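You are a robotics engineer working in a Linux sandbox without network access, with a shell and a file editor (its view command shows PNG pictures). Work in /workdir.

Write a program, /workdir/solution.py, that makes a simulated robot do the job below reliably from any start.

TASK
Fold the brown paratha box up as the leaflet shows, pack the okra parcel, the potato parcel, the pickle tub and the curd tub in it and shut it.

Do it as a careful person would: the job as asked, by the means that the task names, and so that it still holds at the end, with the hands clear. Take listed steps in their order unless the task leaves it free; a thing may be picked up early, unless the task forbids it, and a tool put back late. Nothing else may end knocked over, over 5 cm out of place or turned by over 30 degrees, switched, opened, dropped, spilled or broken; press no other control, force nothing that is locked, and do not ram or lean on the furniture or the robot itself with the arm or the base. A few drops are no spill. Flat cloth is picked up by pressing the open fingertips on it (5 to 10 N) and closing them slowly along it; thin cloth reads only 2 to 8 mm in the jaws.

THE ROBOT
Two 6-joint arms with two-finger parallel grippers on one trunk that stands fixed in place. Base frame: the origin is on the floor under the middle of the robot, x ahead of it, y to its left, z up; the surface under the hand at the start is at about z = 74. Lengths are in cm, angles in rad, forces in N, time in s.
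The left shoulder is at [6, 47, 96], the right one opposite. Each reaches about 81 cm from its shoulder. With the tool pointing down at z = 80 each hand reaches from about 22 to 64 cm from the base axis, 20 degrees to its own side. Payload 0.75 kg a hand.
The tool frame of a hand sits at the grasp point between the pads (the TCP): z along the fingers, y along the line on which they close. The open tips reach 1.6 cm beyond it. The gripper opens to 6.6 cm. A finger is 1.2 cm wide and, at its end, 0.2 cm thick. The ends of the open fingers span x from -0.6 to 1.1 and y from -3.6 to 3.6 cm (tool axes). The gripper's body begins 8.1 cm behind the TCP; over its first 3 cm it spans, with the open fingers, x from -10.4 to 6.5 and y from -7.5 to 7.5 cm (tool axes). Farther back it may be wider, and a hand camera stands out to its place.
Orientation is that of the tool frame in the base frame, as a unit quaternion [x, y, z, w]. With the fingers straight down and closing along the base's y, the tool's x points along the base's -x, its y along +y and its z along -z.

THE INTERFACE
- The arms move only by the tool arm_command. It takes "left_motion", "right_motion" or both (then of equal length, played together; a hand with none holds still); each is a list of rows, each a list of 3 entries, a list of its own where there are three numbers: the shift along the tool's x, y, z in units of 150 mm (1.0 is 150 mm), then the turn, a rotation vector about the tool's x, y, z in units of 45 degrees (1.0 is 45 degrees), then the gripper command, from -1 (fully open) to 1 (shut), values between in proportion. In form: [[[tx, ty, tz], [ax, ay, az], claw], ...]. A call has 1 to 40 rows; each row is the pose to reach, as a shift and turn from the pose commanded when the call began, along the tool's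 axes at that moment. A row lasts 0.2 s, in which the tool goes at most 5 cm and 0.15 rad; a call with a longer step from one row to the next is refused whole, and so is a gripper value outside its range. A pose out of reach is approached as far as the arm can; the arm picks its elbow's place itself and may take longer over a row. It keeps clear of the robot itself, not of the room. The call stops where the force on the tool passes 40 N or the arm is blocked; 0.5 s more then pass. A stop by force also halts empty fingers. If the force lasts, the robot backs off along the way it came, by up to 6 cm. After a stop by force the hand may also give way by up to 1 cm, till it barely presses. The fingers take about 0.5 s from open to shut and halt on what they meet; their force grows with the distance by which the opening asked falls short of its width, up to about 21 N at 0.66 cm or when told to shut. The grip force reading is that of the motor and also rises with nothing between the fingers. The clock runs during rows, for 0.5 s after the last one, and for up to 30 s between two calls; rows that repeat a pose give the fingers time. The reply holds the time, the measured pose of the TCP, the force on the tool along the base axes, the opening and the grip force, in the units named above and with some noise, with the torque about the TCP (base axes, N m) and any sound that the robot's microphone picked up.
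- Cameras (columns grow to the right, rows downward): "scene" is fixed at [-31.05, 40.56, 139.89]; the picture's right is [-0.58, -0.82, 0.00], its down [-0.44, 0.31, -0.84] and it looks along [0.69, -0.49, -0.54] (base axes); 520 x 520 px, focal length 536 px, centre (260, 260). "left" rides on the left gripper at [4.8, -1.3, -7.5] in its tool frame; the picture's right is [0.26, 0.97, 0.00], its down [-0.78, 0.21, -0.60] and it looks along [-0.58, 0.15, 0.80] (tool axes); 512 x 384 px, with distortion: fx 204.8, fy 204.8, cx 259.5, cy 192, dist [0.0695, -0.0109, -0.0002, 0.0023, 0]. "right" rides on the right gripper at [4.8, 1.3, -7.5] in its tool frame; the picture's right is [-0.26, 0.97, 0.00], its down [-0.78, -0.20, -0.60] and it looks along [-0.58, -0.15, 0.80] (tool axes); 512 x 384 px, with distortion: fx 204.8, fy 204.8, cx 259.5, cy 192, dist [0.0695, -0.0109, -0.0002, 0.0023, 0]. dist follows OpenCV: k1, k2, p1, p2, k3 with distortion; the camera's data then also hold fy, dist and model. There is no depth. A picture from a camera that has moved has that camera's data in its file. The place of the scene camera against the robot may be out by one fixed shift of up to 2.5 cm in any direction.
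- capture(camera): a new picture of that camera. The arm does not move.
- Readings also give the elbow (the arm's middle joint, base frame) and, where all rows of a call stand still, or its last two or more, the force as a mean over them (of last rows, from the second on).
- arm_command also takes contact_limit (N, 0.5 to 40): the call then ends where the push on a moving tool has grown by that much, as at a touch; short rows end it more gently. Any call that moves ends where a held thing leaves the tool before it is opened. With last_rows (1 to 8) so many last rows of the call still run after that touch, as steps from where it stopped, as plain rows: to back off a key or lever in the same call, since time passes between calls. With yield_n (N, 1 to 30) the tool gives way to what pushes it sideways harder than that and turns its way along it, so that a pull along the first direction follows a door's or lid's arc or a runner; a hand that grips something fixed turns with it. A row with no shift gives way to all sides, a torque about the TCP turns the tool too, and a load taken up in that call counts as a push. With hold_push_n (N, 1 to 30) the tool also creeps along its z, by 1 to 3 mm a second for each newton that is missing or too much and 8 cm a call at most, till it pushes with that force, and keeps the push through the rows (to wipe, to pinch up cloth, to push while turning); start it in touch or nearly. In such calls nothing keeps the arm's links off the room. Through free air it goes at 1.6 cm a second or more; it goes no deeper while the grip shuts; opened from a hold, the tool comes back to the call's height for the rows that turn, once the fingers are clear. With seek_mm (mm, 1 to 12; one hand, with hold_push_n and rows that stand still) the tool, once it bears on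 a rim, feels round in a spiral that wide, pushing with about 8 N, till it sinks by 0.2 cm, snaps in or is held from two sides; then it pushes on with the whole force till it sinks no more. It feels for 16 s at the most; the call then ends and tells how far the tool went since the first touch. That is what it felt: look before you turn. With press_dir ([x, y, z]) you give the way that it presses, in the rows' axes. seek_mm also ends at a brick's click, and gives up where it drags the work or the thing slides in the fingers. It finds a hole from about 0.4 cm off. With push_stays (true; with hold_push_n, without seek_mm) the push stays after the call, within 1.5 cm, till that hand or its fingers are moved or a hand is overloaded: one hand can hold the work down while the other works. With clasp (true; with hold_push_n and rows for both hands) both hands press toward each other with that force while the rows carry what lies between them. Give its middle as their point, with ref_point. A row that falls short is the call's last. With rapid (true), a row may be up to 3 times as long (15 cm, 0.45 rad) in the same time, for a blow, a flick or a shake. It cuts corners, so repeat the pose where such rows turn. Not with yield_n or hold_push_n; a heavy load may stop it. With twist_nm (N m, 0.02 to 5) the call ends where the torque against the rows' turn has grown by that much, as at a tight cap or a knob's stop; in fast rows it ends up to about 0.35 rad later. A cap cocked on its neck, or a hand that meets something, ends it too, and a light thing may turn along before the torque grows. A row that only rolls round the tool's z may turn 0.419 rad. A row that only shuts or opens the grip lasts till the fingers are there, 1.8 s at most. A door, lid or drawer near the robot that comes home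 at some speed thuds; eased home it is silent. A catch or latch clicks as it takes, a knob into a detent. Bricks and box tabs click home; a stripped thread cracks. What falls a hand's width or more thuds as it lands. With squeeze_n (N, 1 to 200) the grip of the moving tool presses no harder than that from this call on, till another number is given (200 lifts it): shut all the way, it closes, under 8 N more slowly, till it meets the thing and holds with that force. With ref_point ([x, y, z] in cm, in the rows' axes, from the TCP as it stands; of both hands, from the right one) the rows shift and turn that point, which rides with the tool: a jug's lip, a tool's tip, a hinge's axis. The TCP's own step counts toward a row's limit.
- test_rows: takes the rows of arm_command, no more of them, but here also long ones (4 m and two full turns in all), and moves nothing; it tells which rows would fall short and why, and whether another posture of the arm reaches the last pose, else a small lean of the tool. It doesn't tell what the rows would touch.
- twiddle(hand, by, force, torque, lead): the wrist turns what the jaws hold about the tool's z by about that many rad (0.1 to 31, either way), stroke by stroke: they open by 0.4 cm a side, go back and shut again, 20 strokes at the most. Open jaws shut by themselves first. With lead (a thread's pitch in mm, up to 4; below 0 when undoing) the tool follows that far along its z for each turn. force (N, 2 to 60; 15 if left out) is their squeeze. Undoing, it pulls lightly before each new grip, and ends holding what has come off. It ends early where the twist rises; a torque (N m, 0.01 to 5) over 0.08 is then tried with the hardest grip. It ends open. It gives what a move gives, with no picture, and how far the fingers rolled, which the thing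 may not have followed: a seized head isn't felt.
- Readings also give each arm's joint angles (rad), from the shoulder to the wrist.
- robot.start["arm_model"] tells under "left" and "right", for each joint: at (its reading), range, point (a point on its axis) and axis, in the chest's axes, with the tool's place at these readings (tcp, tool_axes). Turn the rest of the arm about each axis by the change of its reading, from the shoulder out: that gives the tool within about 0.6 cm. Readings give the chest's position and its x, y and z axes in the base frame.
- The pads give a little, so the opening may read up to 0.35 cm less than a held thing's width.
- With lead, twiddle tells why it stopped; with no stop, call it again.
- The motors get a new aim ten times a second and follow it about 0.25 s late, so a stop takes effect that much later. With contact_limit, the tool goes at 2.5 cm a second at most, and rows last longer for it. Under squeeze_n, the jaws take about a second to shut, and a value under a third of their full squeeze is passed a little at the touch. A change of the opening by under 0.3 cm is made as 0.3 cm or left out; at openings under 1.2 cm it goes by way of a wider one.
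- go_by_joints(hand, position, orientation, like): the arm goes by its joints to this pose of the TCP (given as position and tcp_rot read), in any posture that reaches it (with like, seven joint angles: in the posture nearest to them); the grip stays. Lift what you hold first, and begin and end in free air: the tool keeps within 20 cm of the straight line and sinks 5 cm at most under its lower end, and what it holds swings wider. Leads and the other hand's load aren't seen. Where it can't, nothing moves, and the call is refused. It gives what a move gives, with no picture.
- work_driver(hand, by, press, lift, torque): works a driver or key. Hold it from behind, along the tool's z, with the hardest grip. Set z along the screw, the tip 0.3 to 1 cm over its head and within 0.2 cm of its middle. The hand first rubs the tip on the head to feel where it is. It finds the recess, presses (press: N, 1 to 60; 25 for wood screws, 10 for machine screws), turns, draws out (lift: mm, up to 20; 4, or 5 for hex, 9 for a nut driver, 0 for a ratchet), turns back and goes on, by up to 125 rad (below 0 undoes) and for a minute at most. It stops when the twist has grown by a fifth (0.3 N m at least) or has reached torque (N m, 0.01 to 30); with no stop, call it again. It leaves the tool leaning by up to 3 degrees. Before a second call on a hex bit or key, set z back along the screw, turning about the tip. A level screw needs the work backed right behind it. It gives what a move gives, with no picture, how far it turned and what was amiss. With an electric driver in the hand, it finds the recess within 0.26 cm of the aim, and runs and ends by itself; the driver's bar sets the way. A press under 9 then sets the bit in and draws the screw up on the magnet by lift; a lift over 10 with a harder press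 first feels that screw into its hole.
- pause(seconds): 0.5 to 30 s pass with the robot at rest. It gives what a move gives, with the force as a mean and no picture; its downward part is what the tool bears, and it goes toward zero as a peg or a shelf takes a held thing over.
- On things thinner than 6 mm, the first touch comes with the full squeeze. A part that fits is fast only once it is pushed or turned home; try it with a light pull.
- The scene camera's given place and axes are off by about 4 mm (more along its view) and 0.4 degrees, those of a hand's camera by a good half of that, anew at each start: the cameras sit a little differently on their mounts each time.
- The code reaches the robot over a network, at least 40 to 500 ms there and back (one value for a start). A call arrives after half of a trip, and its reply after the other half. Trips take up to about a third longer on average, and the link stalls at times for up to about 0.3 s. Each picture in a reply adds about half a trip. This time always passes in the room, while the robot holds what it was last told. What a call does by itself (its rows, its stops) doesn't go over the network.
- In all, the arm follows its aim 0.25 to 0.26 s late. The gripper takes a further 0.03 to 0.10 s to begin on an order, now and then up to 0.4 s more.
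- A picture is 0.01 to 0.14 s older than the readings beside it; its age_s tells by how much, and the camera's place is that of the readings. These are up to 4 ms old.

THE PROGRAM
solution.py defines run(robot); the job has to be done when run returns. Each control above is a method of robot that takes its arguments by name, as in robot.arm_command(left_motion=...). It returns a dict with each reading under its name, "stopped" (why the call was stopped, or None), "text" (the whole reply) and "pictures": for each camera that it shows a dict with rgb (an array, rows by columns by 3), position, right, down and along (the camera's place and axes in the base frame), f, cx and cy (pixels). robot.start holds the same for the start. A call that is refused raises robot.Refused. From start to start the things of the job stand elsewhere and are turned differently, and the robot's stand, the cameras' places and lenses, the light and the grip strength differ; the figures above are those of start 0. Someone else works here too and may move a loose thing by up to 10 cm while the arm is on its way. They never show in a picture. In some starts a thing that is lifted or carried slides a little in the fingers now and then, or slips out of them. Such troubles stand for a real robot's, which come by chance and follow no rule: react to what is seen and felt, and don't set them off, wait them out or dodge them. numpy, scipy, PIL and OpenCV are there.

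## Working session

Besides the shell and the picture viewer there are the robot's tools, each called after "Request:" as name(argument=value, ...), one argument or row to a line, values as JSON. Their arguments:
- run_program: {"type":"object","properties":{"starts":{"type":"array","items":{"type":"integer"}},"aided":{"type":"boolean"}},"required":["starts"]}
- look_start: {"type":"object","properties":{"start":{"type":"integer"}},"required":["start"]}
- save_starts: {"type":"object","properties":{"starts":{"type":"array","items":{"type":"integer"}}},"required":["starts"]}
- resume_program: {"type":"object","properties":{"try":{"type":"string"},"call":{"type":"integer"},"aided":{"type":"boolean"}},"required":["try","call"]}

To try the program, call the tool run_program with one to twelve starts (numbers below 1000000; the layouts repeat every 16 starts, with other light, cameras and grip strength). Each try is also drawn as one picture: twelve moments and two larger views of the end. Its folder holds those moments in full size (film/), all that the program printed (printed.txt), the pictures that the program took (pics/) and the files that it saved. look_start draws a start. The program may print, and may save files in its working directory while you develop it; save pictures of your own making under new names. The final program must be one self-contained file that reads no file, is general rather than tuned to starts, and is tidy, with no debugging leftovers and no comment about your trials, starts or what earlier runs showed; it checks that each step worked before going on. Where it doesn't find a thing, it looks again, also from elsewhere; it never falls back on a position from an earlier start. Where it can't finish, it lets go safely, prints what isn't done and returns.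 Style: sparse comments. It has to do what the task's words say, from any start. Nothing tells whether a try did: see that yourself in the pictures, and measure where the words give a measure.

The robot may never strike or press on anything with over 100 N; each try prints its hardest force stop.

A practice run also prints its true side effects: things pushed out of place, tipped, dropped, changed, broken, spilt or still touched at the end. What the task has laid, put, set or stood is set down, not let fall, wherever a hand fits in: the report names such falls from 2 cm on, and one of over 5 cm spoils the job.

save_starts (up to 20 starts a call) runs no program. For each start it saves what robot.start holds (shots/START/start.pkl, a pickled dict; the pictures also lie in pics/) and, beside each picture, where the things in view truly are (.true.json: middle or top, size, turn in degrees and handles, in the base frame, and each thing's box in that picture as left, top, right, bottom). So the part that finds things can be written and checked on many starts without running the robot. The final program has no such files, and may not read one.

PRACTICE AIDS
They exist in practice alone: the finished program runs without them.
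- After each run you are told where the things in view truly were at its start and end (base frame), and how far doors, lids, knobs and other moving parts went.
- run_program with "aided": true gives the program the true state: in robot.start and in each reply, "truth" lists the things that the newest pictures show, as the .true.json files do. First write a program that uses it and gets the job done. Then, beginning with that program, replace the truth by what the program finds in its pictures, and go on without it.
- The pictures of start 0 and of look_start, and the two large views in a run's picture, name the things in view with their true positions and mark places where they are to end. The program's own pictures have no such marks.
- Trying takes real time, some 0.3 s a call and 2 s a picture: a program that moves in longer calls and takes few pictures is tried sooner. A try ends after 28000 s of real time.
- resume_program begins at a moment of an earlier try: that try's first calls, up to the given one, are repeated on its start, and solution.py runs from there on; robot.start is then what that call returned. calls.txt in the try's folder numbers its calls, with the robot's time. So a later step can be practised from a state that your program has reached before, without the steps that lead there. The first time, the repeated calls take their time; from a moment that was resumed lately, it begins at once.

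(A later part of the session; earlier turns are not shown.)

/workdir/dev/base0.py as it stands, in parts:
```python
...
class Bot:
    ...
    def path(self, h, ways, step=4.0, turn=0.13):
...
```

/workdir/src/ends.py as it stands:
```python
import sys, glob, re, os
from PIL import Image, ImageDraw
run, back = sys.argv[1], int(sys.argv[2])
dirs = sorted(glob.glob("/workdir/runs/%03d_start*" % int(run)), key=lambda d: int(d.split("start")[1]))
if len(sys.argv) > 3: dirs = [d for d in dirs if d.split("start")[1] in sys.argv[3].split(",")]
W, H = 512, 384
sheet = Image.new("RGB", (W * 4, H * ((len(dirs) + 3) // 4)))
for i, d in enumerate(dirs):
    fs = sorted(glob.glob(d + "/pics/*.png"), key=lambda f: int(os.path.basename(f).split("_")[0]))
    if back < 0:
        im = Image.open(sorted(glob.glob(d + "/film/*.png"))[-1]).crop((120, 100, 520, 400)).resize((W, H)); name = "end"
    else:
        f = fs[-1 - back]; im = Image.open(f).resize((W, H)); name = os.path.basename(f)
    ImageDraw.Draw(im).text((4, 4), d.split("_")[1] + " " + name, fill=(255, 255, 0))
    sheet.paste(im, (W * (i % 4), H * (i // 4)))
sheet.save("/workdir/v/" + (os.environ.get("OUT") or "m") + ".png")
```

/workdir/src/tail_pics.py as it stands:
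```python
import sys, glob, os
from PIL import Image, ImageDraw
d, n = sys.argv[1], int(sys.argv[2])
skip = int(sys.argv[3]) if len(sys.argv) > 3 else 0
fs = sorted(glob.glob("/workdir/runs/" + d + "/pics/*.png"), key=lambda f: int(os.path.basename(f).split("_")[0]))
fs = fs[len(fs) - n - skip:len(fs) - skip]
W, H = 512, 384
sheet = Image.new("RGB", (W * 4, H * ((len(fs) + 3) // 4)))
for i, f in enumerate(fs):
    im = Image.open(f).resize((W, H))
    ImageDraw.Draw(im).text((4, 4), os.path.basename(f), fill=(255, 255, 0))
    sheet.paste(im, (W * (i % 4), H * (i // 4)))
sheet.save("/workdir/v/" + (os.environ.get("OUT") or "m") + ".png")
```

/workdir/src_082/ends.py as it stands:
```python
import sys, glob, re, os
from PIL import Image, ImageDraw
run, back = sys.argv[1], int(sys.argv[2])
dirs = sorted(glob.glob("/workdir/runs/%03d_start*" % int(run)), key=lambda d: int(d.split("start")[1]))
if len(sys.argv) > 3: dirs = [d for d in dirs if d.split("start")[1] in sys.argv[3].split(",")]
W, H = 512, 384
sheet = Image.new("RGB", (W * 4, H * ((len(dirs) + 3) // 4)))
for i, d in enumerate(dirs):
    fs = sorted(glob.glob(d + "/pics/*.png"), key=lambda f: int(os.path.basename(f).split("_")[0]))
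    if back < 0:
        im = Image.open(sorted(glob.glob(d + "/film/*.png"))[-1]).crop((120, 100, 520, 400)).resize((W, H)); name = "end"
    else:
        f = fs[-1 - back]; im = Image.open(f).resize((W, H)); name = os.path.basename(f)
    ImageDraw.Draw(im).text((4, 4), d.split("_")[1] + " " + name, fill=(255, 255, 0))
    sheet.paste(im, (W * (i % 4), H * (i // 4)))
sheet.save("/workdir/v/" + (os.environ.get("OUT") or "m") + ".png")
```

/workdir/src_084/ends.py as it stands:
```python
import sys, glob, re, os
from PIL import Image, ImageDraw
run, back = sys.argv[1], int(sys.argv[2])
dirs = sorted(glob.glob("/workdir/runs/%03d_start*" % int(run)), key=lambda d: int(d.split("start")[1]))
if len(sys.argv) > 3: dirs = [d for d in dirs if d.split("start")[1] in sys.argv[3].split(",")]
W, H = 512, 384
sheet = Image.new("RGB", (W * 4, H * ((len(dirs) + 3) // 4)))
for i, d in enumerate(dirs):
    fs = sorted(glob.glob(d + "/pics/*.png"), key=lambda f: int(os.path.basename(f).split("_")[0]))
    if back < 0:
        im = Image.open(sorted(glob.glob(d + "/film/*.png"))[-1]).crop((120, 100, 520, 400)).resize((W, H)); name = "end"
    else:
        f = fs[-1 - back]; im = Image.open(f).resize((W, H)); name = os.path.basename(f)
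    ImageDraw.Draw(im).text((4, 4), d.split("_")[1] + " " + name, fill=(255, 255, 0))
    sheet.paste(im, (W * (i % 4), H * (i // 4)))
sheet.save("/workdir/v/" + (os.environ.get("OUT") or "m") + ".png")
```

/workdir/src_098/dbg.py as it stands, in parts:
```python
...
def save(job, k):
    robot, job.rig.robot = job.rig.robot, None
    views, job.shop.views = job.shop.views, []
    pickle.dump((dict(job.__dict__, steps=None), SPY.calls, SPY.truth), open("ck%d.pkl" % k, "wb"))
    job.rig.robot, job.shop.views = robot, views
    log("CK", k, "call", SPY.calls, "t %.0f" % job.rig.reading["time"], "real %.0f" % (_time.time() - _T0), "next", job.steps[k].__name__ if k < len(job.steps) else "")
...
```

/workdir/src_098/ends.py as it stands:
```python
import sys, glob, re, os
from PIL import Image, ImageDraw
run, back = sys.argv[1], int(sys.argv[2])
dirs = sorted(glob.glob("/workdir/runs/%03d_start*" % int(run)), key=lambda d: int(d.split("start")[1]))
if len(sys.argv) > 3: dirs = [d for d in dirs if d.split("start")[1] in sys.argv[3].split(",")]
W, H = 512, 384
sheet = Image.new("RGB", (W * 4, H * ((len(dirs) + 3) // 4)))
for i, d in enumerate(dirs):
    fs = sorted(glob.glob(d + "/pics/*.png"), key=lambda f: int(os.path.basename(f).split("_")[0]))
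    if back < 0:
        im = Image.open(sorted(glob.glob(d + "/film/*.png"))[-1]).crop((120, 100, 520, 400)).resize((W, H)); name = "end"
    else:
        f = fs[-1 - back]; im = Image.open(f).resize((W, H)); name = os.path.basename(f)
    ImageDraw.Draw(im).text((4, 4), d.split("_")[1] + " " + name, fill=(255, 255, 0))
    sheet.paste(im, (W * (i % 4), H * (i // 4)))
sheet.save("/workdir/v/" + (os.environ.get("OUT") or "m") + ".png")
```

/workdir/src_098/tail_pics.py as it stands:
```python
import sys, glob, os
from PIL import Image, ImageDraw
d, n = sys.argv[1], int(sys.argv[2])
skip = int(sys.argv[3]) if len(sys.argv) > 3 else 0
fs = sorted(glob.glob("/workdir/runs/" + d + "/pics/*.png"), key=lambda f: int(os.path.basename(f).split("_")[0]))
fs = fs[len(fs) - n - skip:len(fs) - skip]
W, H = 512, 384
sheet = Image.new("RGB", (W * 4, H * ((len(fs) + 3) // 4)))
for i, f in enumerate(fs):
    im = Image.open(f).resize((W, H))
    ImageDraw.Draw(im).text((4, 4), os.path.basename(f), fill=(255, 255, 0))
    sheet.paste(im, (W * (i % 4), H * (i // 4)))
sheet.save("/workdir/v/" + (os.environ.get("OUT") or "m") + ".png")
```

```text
truly, at the end (base frame, cm): brown paratha box inside top [35.0, -26.1, 74.2], turned -160.0 degrees; brown paratha box right back ear middle [31.9, -37.5, 76.7], turned to 89.6 degrees (shut 90.0, open 0.0); brown paratha box back wall middle [38.4, -35.4, 76.7], turned to 87.8 degrees (shut 90.0, open 0.0); order tray middle [36.5, 23.4, 74.6], turned 85.0 degrees; brown paratha box right lid wing middle [26.6, -29.3, 77.0], turned to 97.3 degrees (shut 90.0, open 0.0); brown paratha box right side middle [25.9, -29.3, 76.7], turned to 89.4 degrees (shut 90.0, open 0.0); brown paratha box lid middle [35.1, -26.5, 79.1], turned to 93.4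 degrees (shut 90.0, open 0.0); brown paratha box left side middle [43.9, -22.6, 76.7], turned to 89.4 degrees (shut 90.0, open 0.0); brown paratha box wall top middle [31.5, -16.8, 79.3], turned to 85.9 degrees (shut 90.0, open 0.0); brown paratha box lid flap middle [31.7, -17.4, 76.7], turned to 86.5 degrees (shut 90.0, open 0.0); brown paratha box front wall middle [31.4, -16.6, 76.7], turned to 89.5 degrees (shut 90.0, open 0.0)
truly, parts that move: brown paratha box front wall turns from 90 (shut) to 0 (open) degrees: -0 at the start, -1.6 to 90.5 on the way, 89.5 at the end; brown paratha box left front ear turns from 90 (shut) to 0 (open) degrees: -0 at the start, -77.8 to 132.5 on the way, 89.6 at the end; brown paratha box wall top turns from 90 (shut) to 0 (open) degrees: -0 at the start, -0.8 to 88.4 on the way, 85.9 at the end; brown paratha box left side turns from 90 (shut) to 0 (open) degrees: 0 at the start, 0 to 165.5 on the way, 89.4 at the end; brown paratha box inner wall turns from 90 (shut) to 0 (open) degrees: -0 at the start, -0.1 to 150.2 on the way, 93.3 at the end; brown paratha box back wall turns from 90 (shut) to 0 (open) degrees: -0 at the start, -0.8 to 87.8 on the way, 87.8 at the end; brown paratha box left back ear turns from 90 (shut) to 0 (open) degrees: 0 at the start, -82 to 172 on the way, 89.5 at the end; brown paratha box lid turns from 90 (shut) to 0 (open) degrees: 0 at the start, -0.3 to 93.4 on the way, 93.4 at the end
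The box is folded, packed and shut.

start 333: the program ran to its end; ended at 1655 s after 918 calls; force stops 1, the hardest at 40 N; side effects: none; picture: runs/099_start333/film.png
truly, at the start (base frame, cm): brown paratha box middle [39.3, -15.7, 74.1], turned -170.0 degrees; okra parcel middle [36.0, 13.5, 75.7], turned -9.0 degrees; brown paratha box inside top [39.3, -15.8, 74.2], turned -170.0 degrees; potato parcel middle [42.7, 12.6, 75.7], turned -7.0 degrees; pickle tub middle [37.4, 25.7, 75.8], turned -8.0 degrees; curd tub middle [44.6, 24.8, 75.8], turned -8.0 degrees; order tray middle [40.0, 17.8, 74.8], turned -8.0 degrees; brown paratha box front wall middle [37.2, -3.3, 74.1], turned to 0.1 degrees (shut 90.0, open 0.0); brown paratha box wall top middle [36.7, -0.5, 74.1], turned to -0.1 degrees (shut 90.0, open 0.0); brown paratha box right front ear middle [25.2, -5.2, 74.1], turned to -0.0 degrees (shut 90.0, open 0.0); brown paratha box inner wall middle [36.3, 2.3, 74.1], turned to -0.1 degrees (shut 90.0, open 0.0); brown paratha box right side middle [27.3, -17.7, 74.1], turned to -0.0 degrees (shut 90.0, open 0.0); brown paratha box left front ear middle [49.2, -1.2, 74.1], turned to -0.0 degrees (shut 90.0, open 0.0); brown paratha box left side middle [51.3, -13.7, 74.1], turned to 0.0 degrees (shut 90.0, open 0.0); brown paratha box back wall middle [41.4, -28.1, 74.1], turned to 0.0 degrees (shut 90.0, open 0.0); brown paratha box right back ear middle [29.4, -30.0, 74.1], turned to -0.0 degrees (shut 90.0, open 0.0)
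truly, at the end (base frame, cm): brown paratha box inside top [32.7, -22.0, 74.2], turned -162.0 degrees; brown paratha box right back ear middle [29.3, -33.2, 76.7], turned to 89.5 degrees (shut 90.0, open 0.0); brown paratha box back wall middle [35.9, -31.4, 76.7], turned to 87.8 degrees (shut 90.0, open 0.0); order tray middle [39.5, 17.5, 74.6], turned -10.0 degrees; brown paratha box right lid wing middle [24.3, -24.8, 77.1], turned to 99.2 degrees (shut 90.0, open 0.0); brown paratha box right side middle [23.6, -24.9, 76.7], turned to 89.3 degrees (shut 90.0, open 0.0); brown paratha box lid middle [32.9, -22.4, 79.2], turned to 92.8 degrees (shut 90.0, open 0.0); brown paratha box left side middle [41.8, -18.8, 76.7], turned to 89.6 degrees (shut 90.0, open 0.0)
truly, parts that move: brown paratha box front wall turns from 90 (shut) to 0 (open) degrees: 0.1 at the start, -0.2 to 90.5 on the way, 89.5 at the end; brown paratha box wall top turns from 90 (shut) to 0 (open) degrees: -0.1 at the start, -0.8 to 88.2 on the way, 85.5 at the end; brown paratha box right front ear turns from 90 (shut) to 0 (open) degrees: -0 at the start, -80 to 137.7 on the way, 89.6 at the end; brown paratha box inner wall turns from 90 (shut) to 0 (open) degrees: -0.1 at the start, -0.2 to 152.7 on the way, 93.7 at the end; brown paratha box right side turns from 90 (shut) to 0 (open) degrees: -0 at the start, -0 to 166.4 on the way, 89.3 at the end; brown paratha box left front ear turns from 90 (shut) to 0 (open) degrees: -0 at the start, -80.2 to 127.5 on the way, 89.6 at the end; brown paratha box left side turns from 90 (shut) to 0 (open) degrees: 0 at the start, 0 to 165.8 on the way, 89.6 at the end; brown paratha box back wall turns from 90 (shut) to 0 (open) degrees: 0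 at the start, -1.6 to 90.5 on the way, 87.8 at the end
The box is folded, packed and shut.

start 334: the program ran to its end; ended at 1453 s after 846 calls; force stops 1, the hardest at 40 N; side effects: none; picture: runs/099_start334/film.png
truly, at the start (base frame, cm): brown paratha box middle [33.2, -23.1, 74.1], turned -172.0 degrees; okra parcel middle [40.9, 16.9, 75.6], turned -87.0 degrees; brown paratha box inside top [33.2, -23.3, 74.2], turned -172.0 degrees; potato parcel middle [41.4, 10.2, 75.6], turned -85.0 degrees; pickle tub middle [53.2, 18.0, 75.8], turned -86.0 degrees; curd tub middle [53.7, 10.8, 75.8], turned -86.0 degrees; dal tiffin tier middle [43.3, 75.5, 76.4], turned -90.0 degrees; okra tiffin tier middle [42.3, 62.5, 76.4], turned -90.0 degrees; brown paratha box front wall middle [31.4, -10.7, 74.1], turned to -0.0 degrees (shut 90.0, open 0.0); brown paratha box wall top middle [31.0, -7.9, 74.1], turned to -0.0 degrees (shut 90.0, open 0.0); brown paratha box inner wall middle [30.6, -5.1, 74.1], turned to -0.0 degrees (shut 90.0, open 0.0); tiffin lid middle [54.6, 60.5, 75.3], turned -90.0 degrees; brown paratha box left front ear middle [43.4, -8.9, 74.1], turned to -0.0 degrees (shut 90.0, open 0.0); brown paratha box left side middle [45.3, -21.4, 74.1], turned to 0.0 degrees (shut 90.0, open 0.0); brown paratha box right side middle [21.1, -24.9, 74.1], turned to 0.0 degrees (shut 90.0, open 0.0); tiffin frame middle [60.8, 73.5, 80.0], turned -90.0 degrees
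truly, at the end (base frame, cm): brown paratha box inside top [33.4, -20.9, 74.2], turned -161.0 degrees; brown paratha box right back ear middle [30.0, -32.2, 76.7], turned to 89.6 degrees (shut 90.0, open 0.0); brown paratha box back wall middle [36.6, -30.3, 76.7], turned to 87.8 degrees (shut 90.0, open 0.0); brown paratha box right lid wing middle [24.8, -23.9, 77.0], turned to 95.3 degrees (shut 90.0, open 0.0); brown paratha box right side middle [24.2, -23.9, 76.7], turned to 89.4 degrees (shut 90.0, open 0.0); brown paratha box lid middle [33.5, -21.3, 79.1], turned to 93.2 degrees (shut 90.0, open 0.0); okra tiffin tier middle [42.3, 62.5, 76.4], turned -90.0 degrees; order tray middle [45.9, 13.9, 74.6], turned -86.0 degrees; tiffin lid middle [54.6, 60.5, 75.3], turned -90.0 degrees; brown paratha box left side middle [42.5, -17.7, 76.7], turned to 89.4 degrees (shut 90.0, open 0.0)
truly, parts that move: brown paratha box front wall turns from 90 (shut) to 0 (open) degrees: -0 at the start, -3 to 90.5 on the way, 89.5 at the end; brown paratha box wall top turns from 90 (shut) to 0 (open) degrees: -0 at the start, -0.2 to 88.7 on the way, 86.3 at the end; brown paratha box inner wall turns from 90 (shut) to 0 (open) degrees: -0 at the start, -0 to 146.2 on the way, 92.9 at the end; brown paratha box left front ear turns from 90 (shut) to 0 (open) degrees: -0 at the start, -79.6 to 132.7 on the way, 89.6 at the end; brown paratha box left side turns from 90 (shut) to 0 (open) degrees: 0 at the start, 0 to 165.9 on the way, 89.4 at the end; brown paratha box right side turns from 90 (shut) to 0 (open) degrees: 0 at the start, 0 to 165 on the way, 89.4 at the end; brown paratha box back wall turns from 90 (shut) to 0 (open) degrees: -0 at the start, -1.3 to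 90.5 on the way, 87.8 at the end; brown paratha box left back ear turns from 90 (shut) to 0 (open) degrees: 0 at the start, -81.9 to 172 on the way, 89.5 at the end
The box is folded, packed and shut.
```

```bash
cd /workdir; OUT=m python3 src/ends.py 099 1; OUT=m2 python3 src/ends.py 099 4; OUT=m3 python3 src/ends.py 099 -1; python3 -c "
from PIL import Image
for n in ('m','m2','m3'):
    im=Image.open(f'/workdir/v/{n}.png'); im.thumbnail((1600,1600)); im.save(f'/workdir/v/{n}_s.png')"; cmp solution.py final_099.py && echo same; wc -l solution.py; grep -n "^import\|^from" solution.py; grep -n "open(\|pickle\.\|truth\|/workdir" solution.py; grep -n "#" solution.py; grep -n "print(" solution.py
```

```text
same
2189 solution.py
1:import collections
2:import copy
3:import itertools
4:import math
5:import re
7:import cv2
8:import numpy as np
9:from scipy.ndimage import distance_transform_edt, map_coordinates, maximum_filter
10:from scipy.optimize import least_squares
11:from scipy.spatial.transform import Rotation
261:                p1[0] += np.clip(0.1 - arm.off_trunk(p1, R1), 0, 1)  # the robot would break the move off
1771:    shapes = [{}, {"back wall": 90, "lid": 20}, {"front wall": 0}]  # the last stands for the box sliding forward
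1850:        unbar = self.bar() if card["lid"] > 25 and card["back wall"] < 80 else []  # a bent lid would push the box away
2184:            print("Stopped:", str(trouble) or "a hand was held up on its way")
2185:            print("Not done:", ", ".join(step.__name__.replace("_", " ") for step in job.steps[number:]))
2189:    print("The box is folded, packed and shut.")
```

View /workdir/v/m2_s.png

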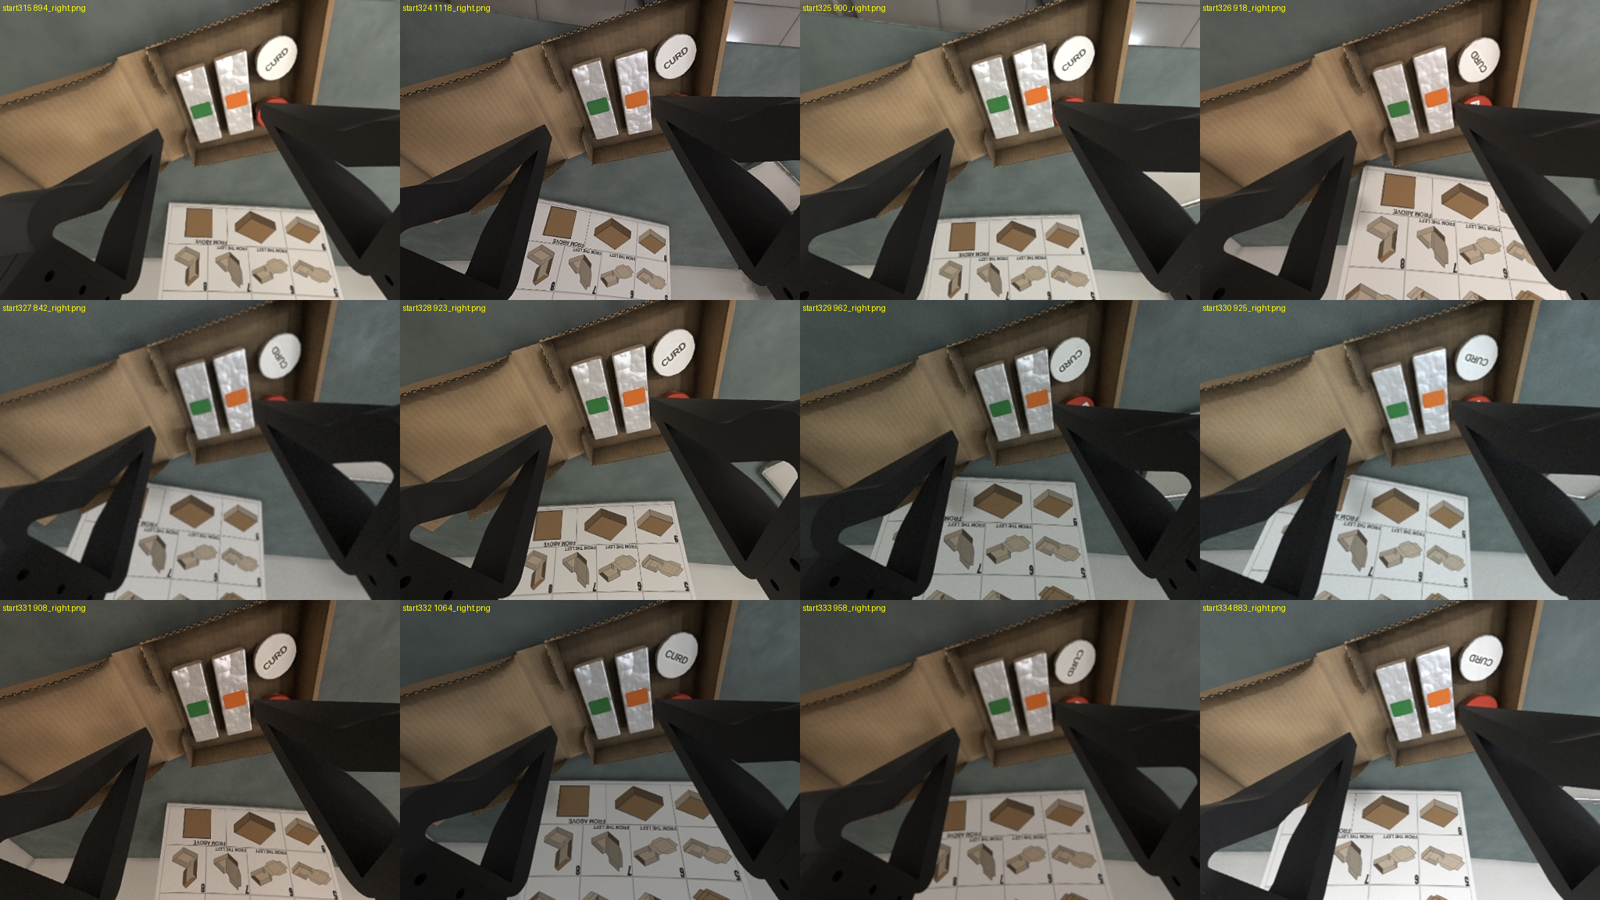

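View /workdir/v/m_s.png

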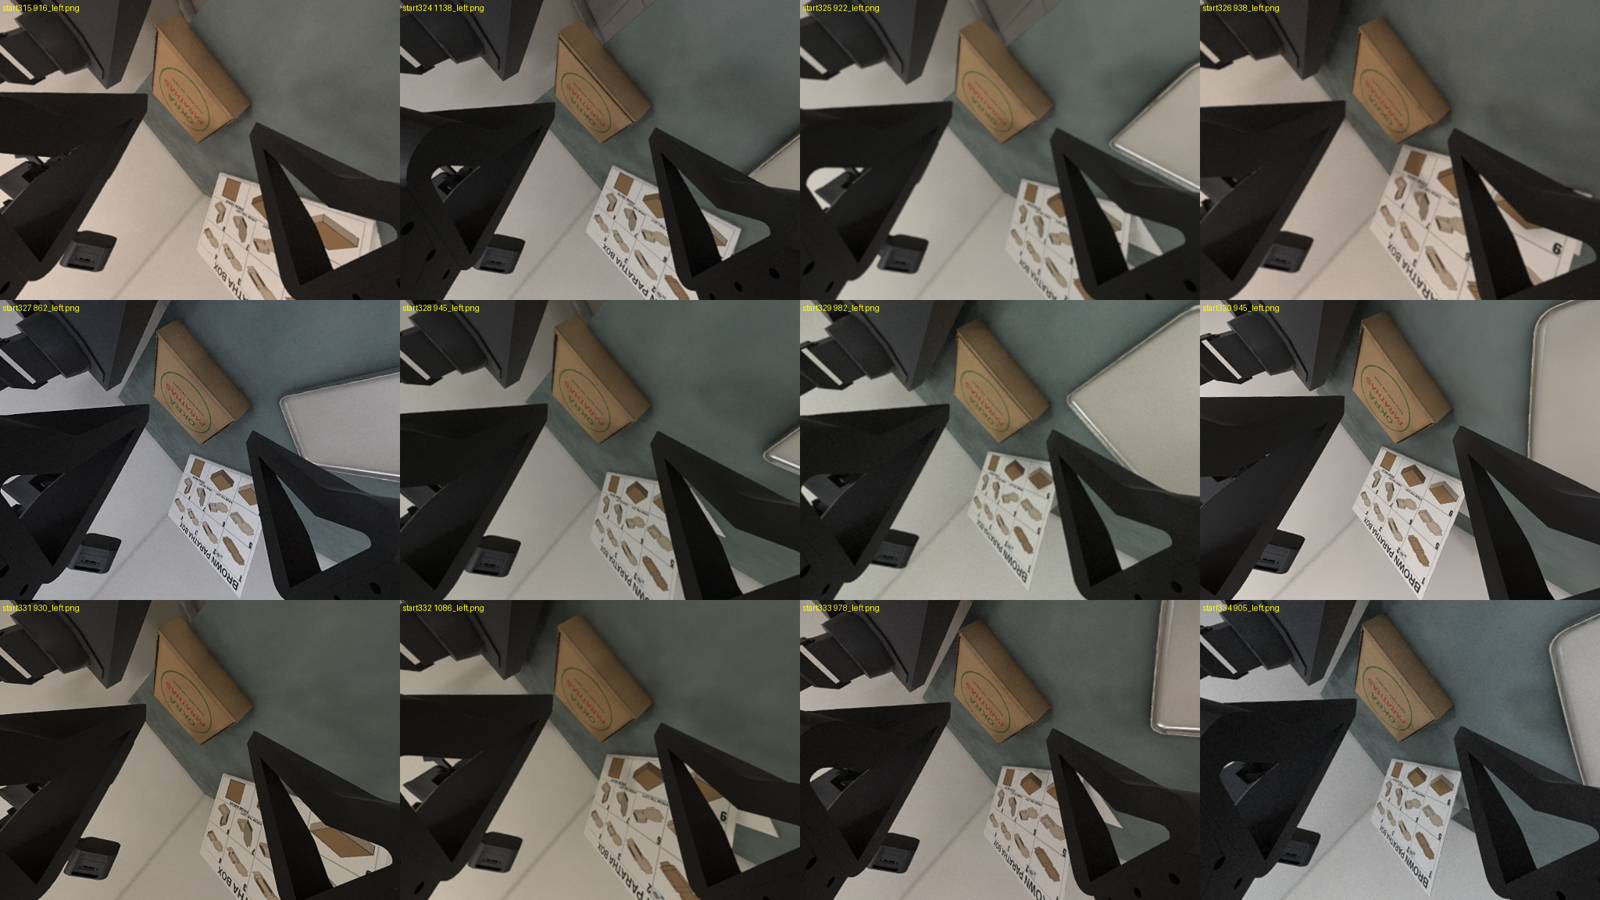

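View /workdir/v/m3_s.png

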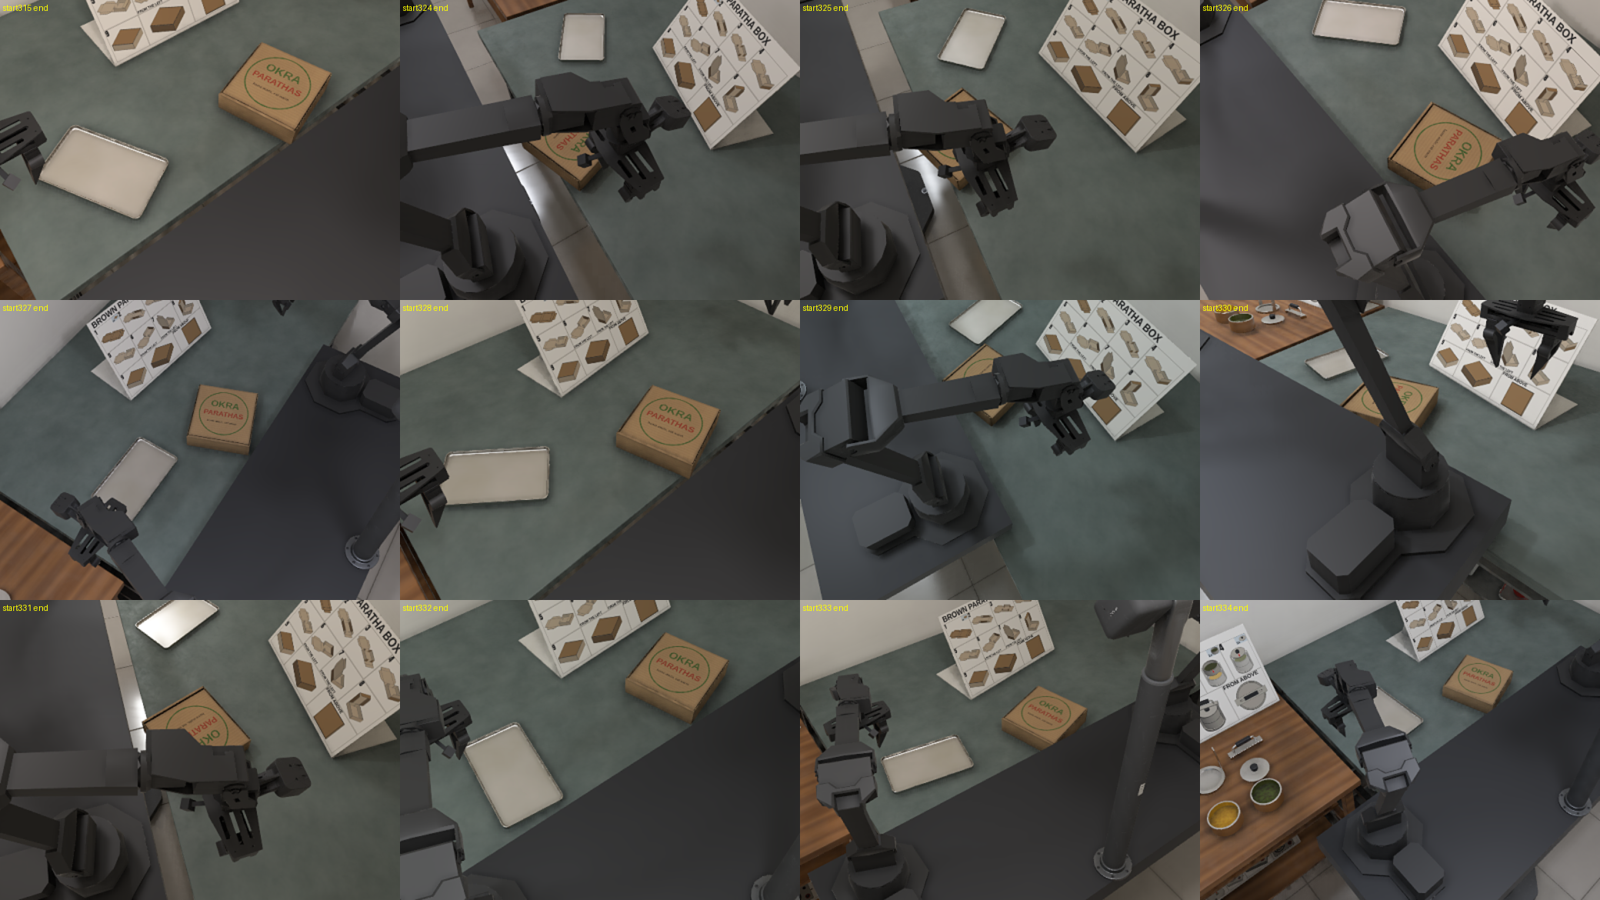

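```bash
cd /workdir; OUT=m4 python3 src/tail_pics.py 099_start324 8 4; OUT=m5 python3 src/tail_pics.py 099_start315 12 5; python3 -c "
from PIL import Image
a,b=(Image.open(f'/workdir/v/{n}.png') for n in ('m4','m5'))
s=Image.new('RGB',(a.width,a.height+b.height)); s.paste(a,(0,0)); s.paste(b,(0,a.height)); s.thumbnail((1500,1500)); s.save('/workdir/v/m45.png')"
```

```text
(no output)
```

View /workdir/v/m45.png

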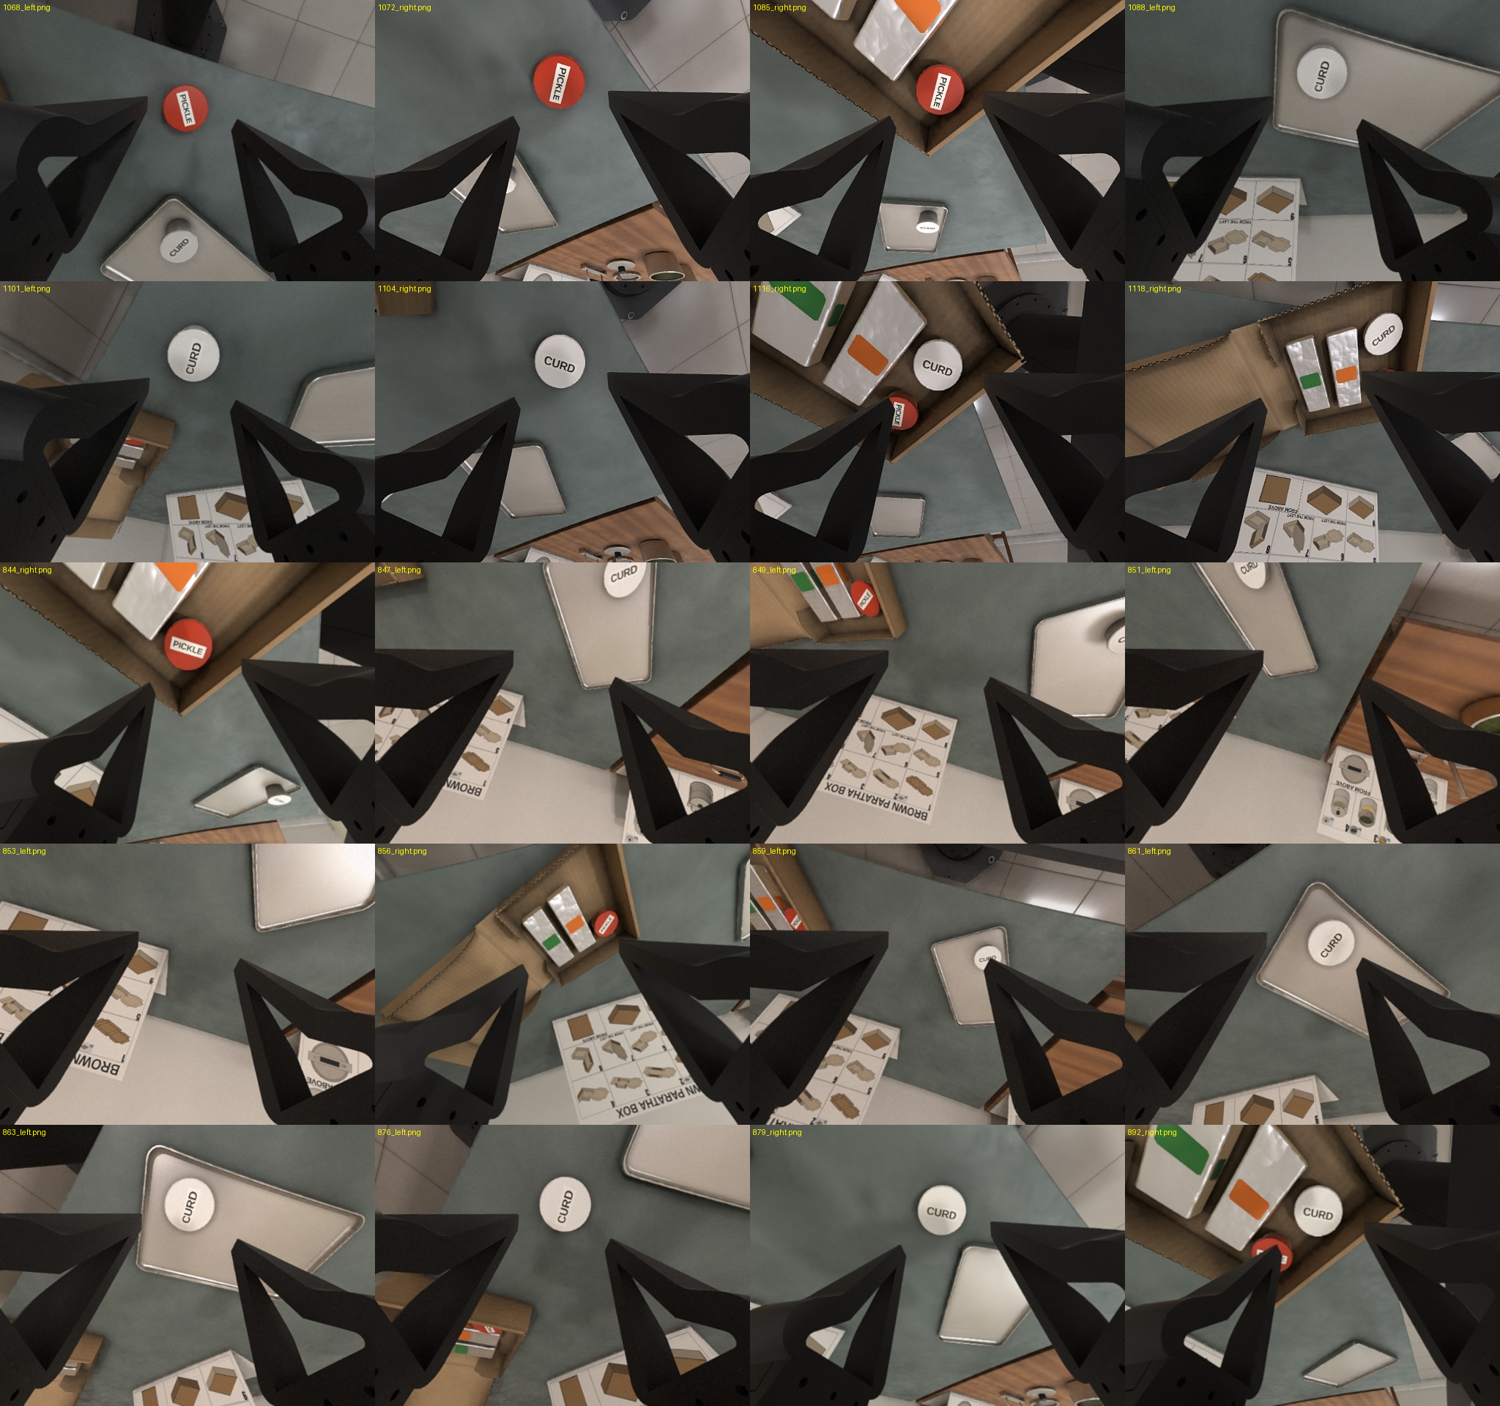

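```bash
cd /workdir; python3 - <<'EOF'
import glob, os
for d in sorted(glob.glob("runs/099_start*")):
    fs = sorted((int(os.path.basename(f).split("_")[0]), os.path.basename(f).split("_")[1][0]) for f in glob.glob(d + "/pics/*.png"))[-36:]
    runs, cur = [], [fs[0]]
    for a, b in zip(fs, fs[1:]):
        if b[0] - a[0] <= 5: cur.append(b)
        else: runs.append(cur); cur = [b]
    runs.append(cur); best = max(runs, key=len)
    print(d, len(best), best[0][0], "".join(h for _, h in best))
EOF
OUT=m5 python3 src/tail_pics.py 099_start331 12 5; python3 -c "
from PIL import Image
s=Image.open('/workdir/v/m5.png'); s.thumbnail((1400,1400)); s.save('/workdir/v/m45.png')"
```

```text
runs/099_start315 9 844 rllllrlll
runs/099_start324 4 1050 rlll
runs/099_start325 8 846 rrlrlrll
runs/099_start326 3 715 rrr
runs/099_start327 4 804 rllr
runs/099_start328 3 716 rrr
runs/099_start329 8 928 rrlrlrlr
runs/099_start330 6 881 rlllll
runs/099_start331 9 850 rllllrlll
runs/099_start332 8 978 rllllrll
runs/099_start333 3 740 rrr
runs/099_start334 3 674 rrr
```

View /workdir/v/m45.png

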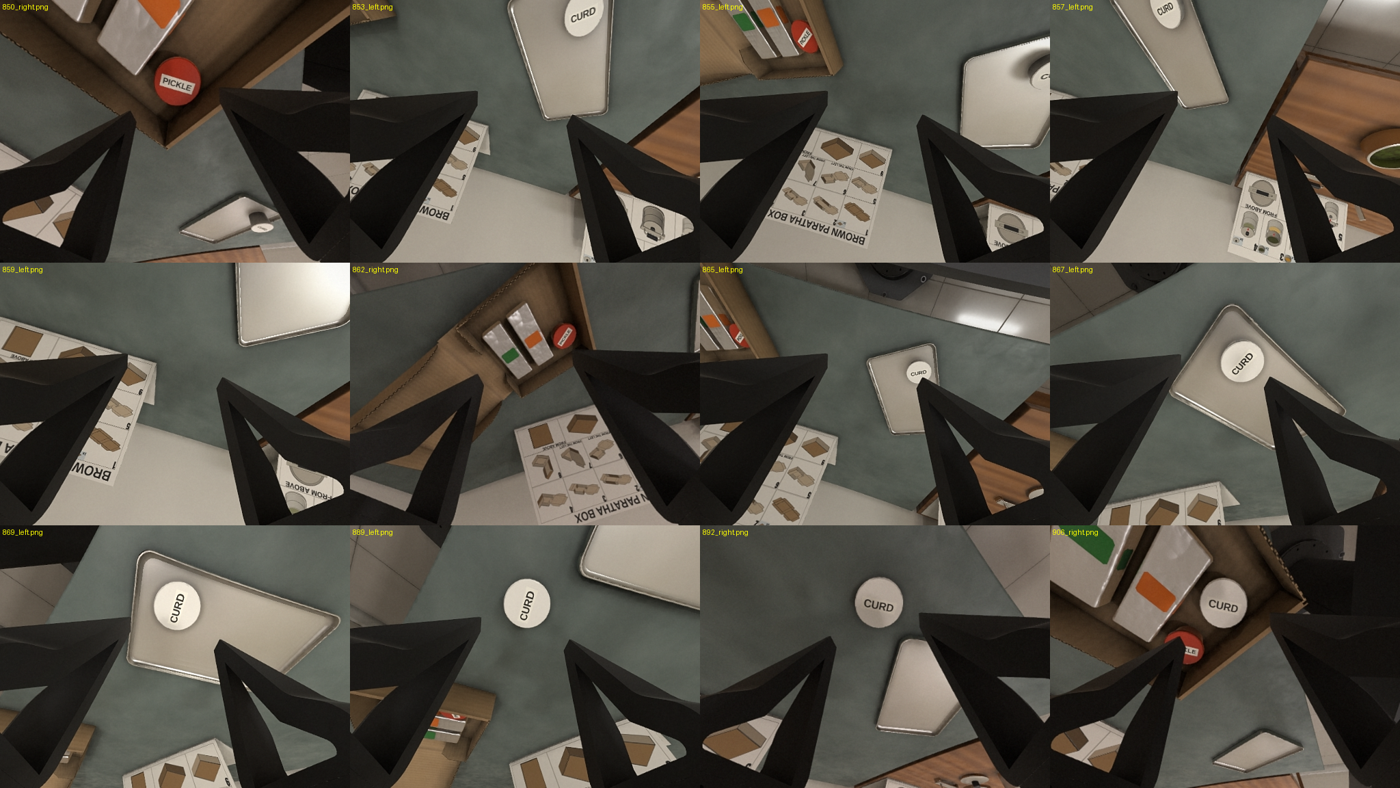

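```bash
cd /workdir; cmp solution.py final_099.py && echo same; wc -l solution.py; python3 -m py_compile solution.py && echo compiles; grep -nE "open\(|pickle\.(load|dump)|imwrite|imread|np\.(load|save)|truth|os\.environ" solution.py | head
```

```text
same
2189 solution.py
compiles
```

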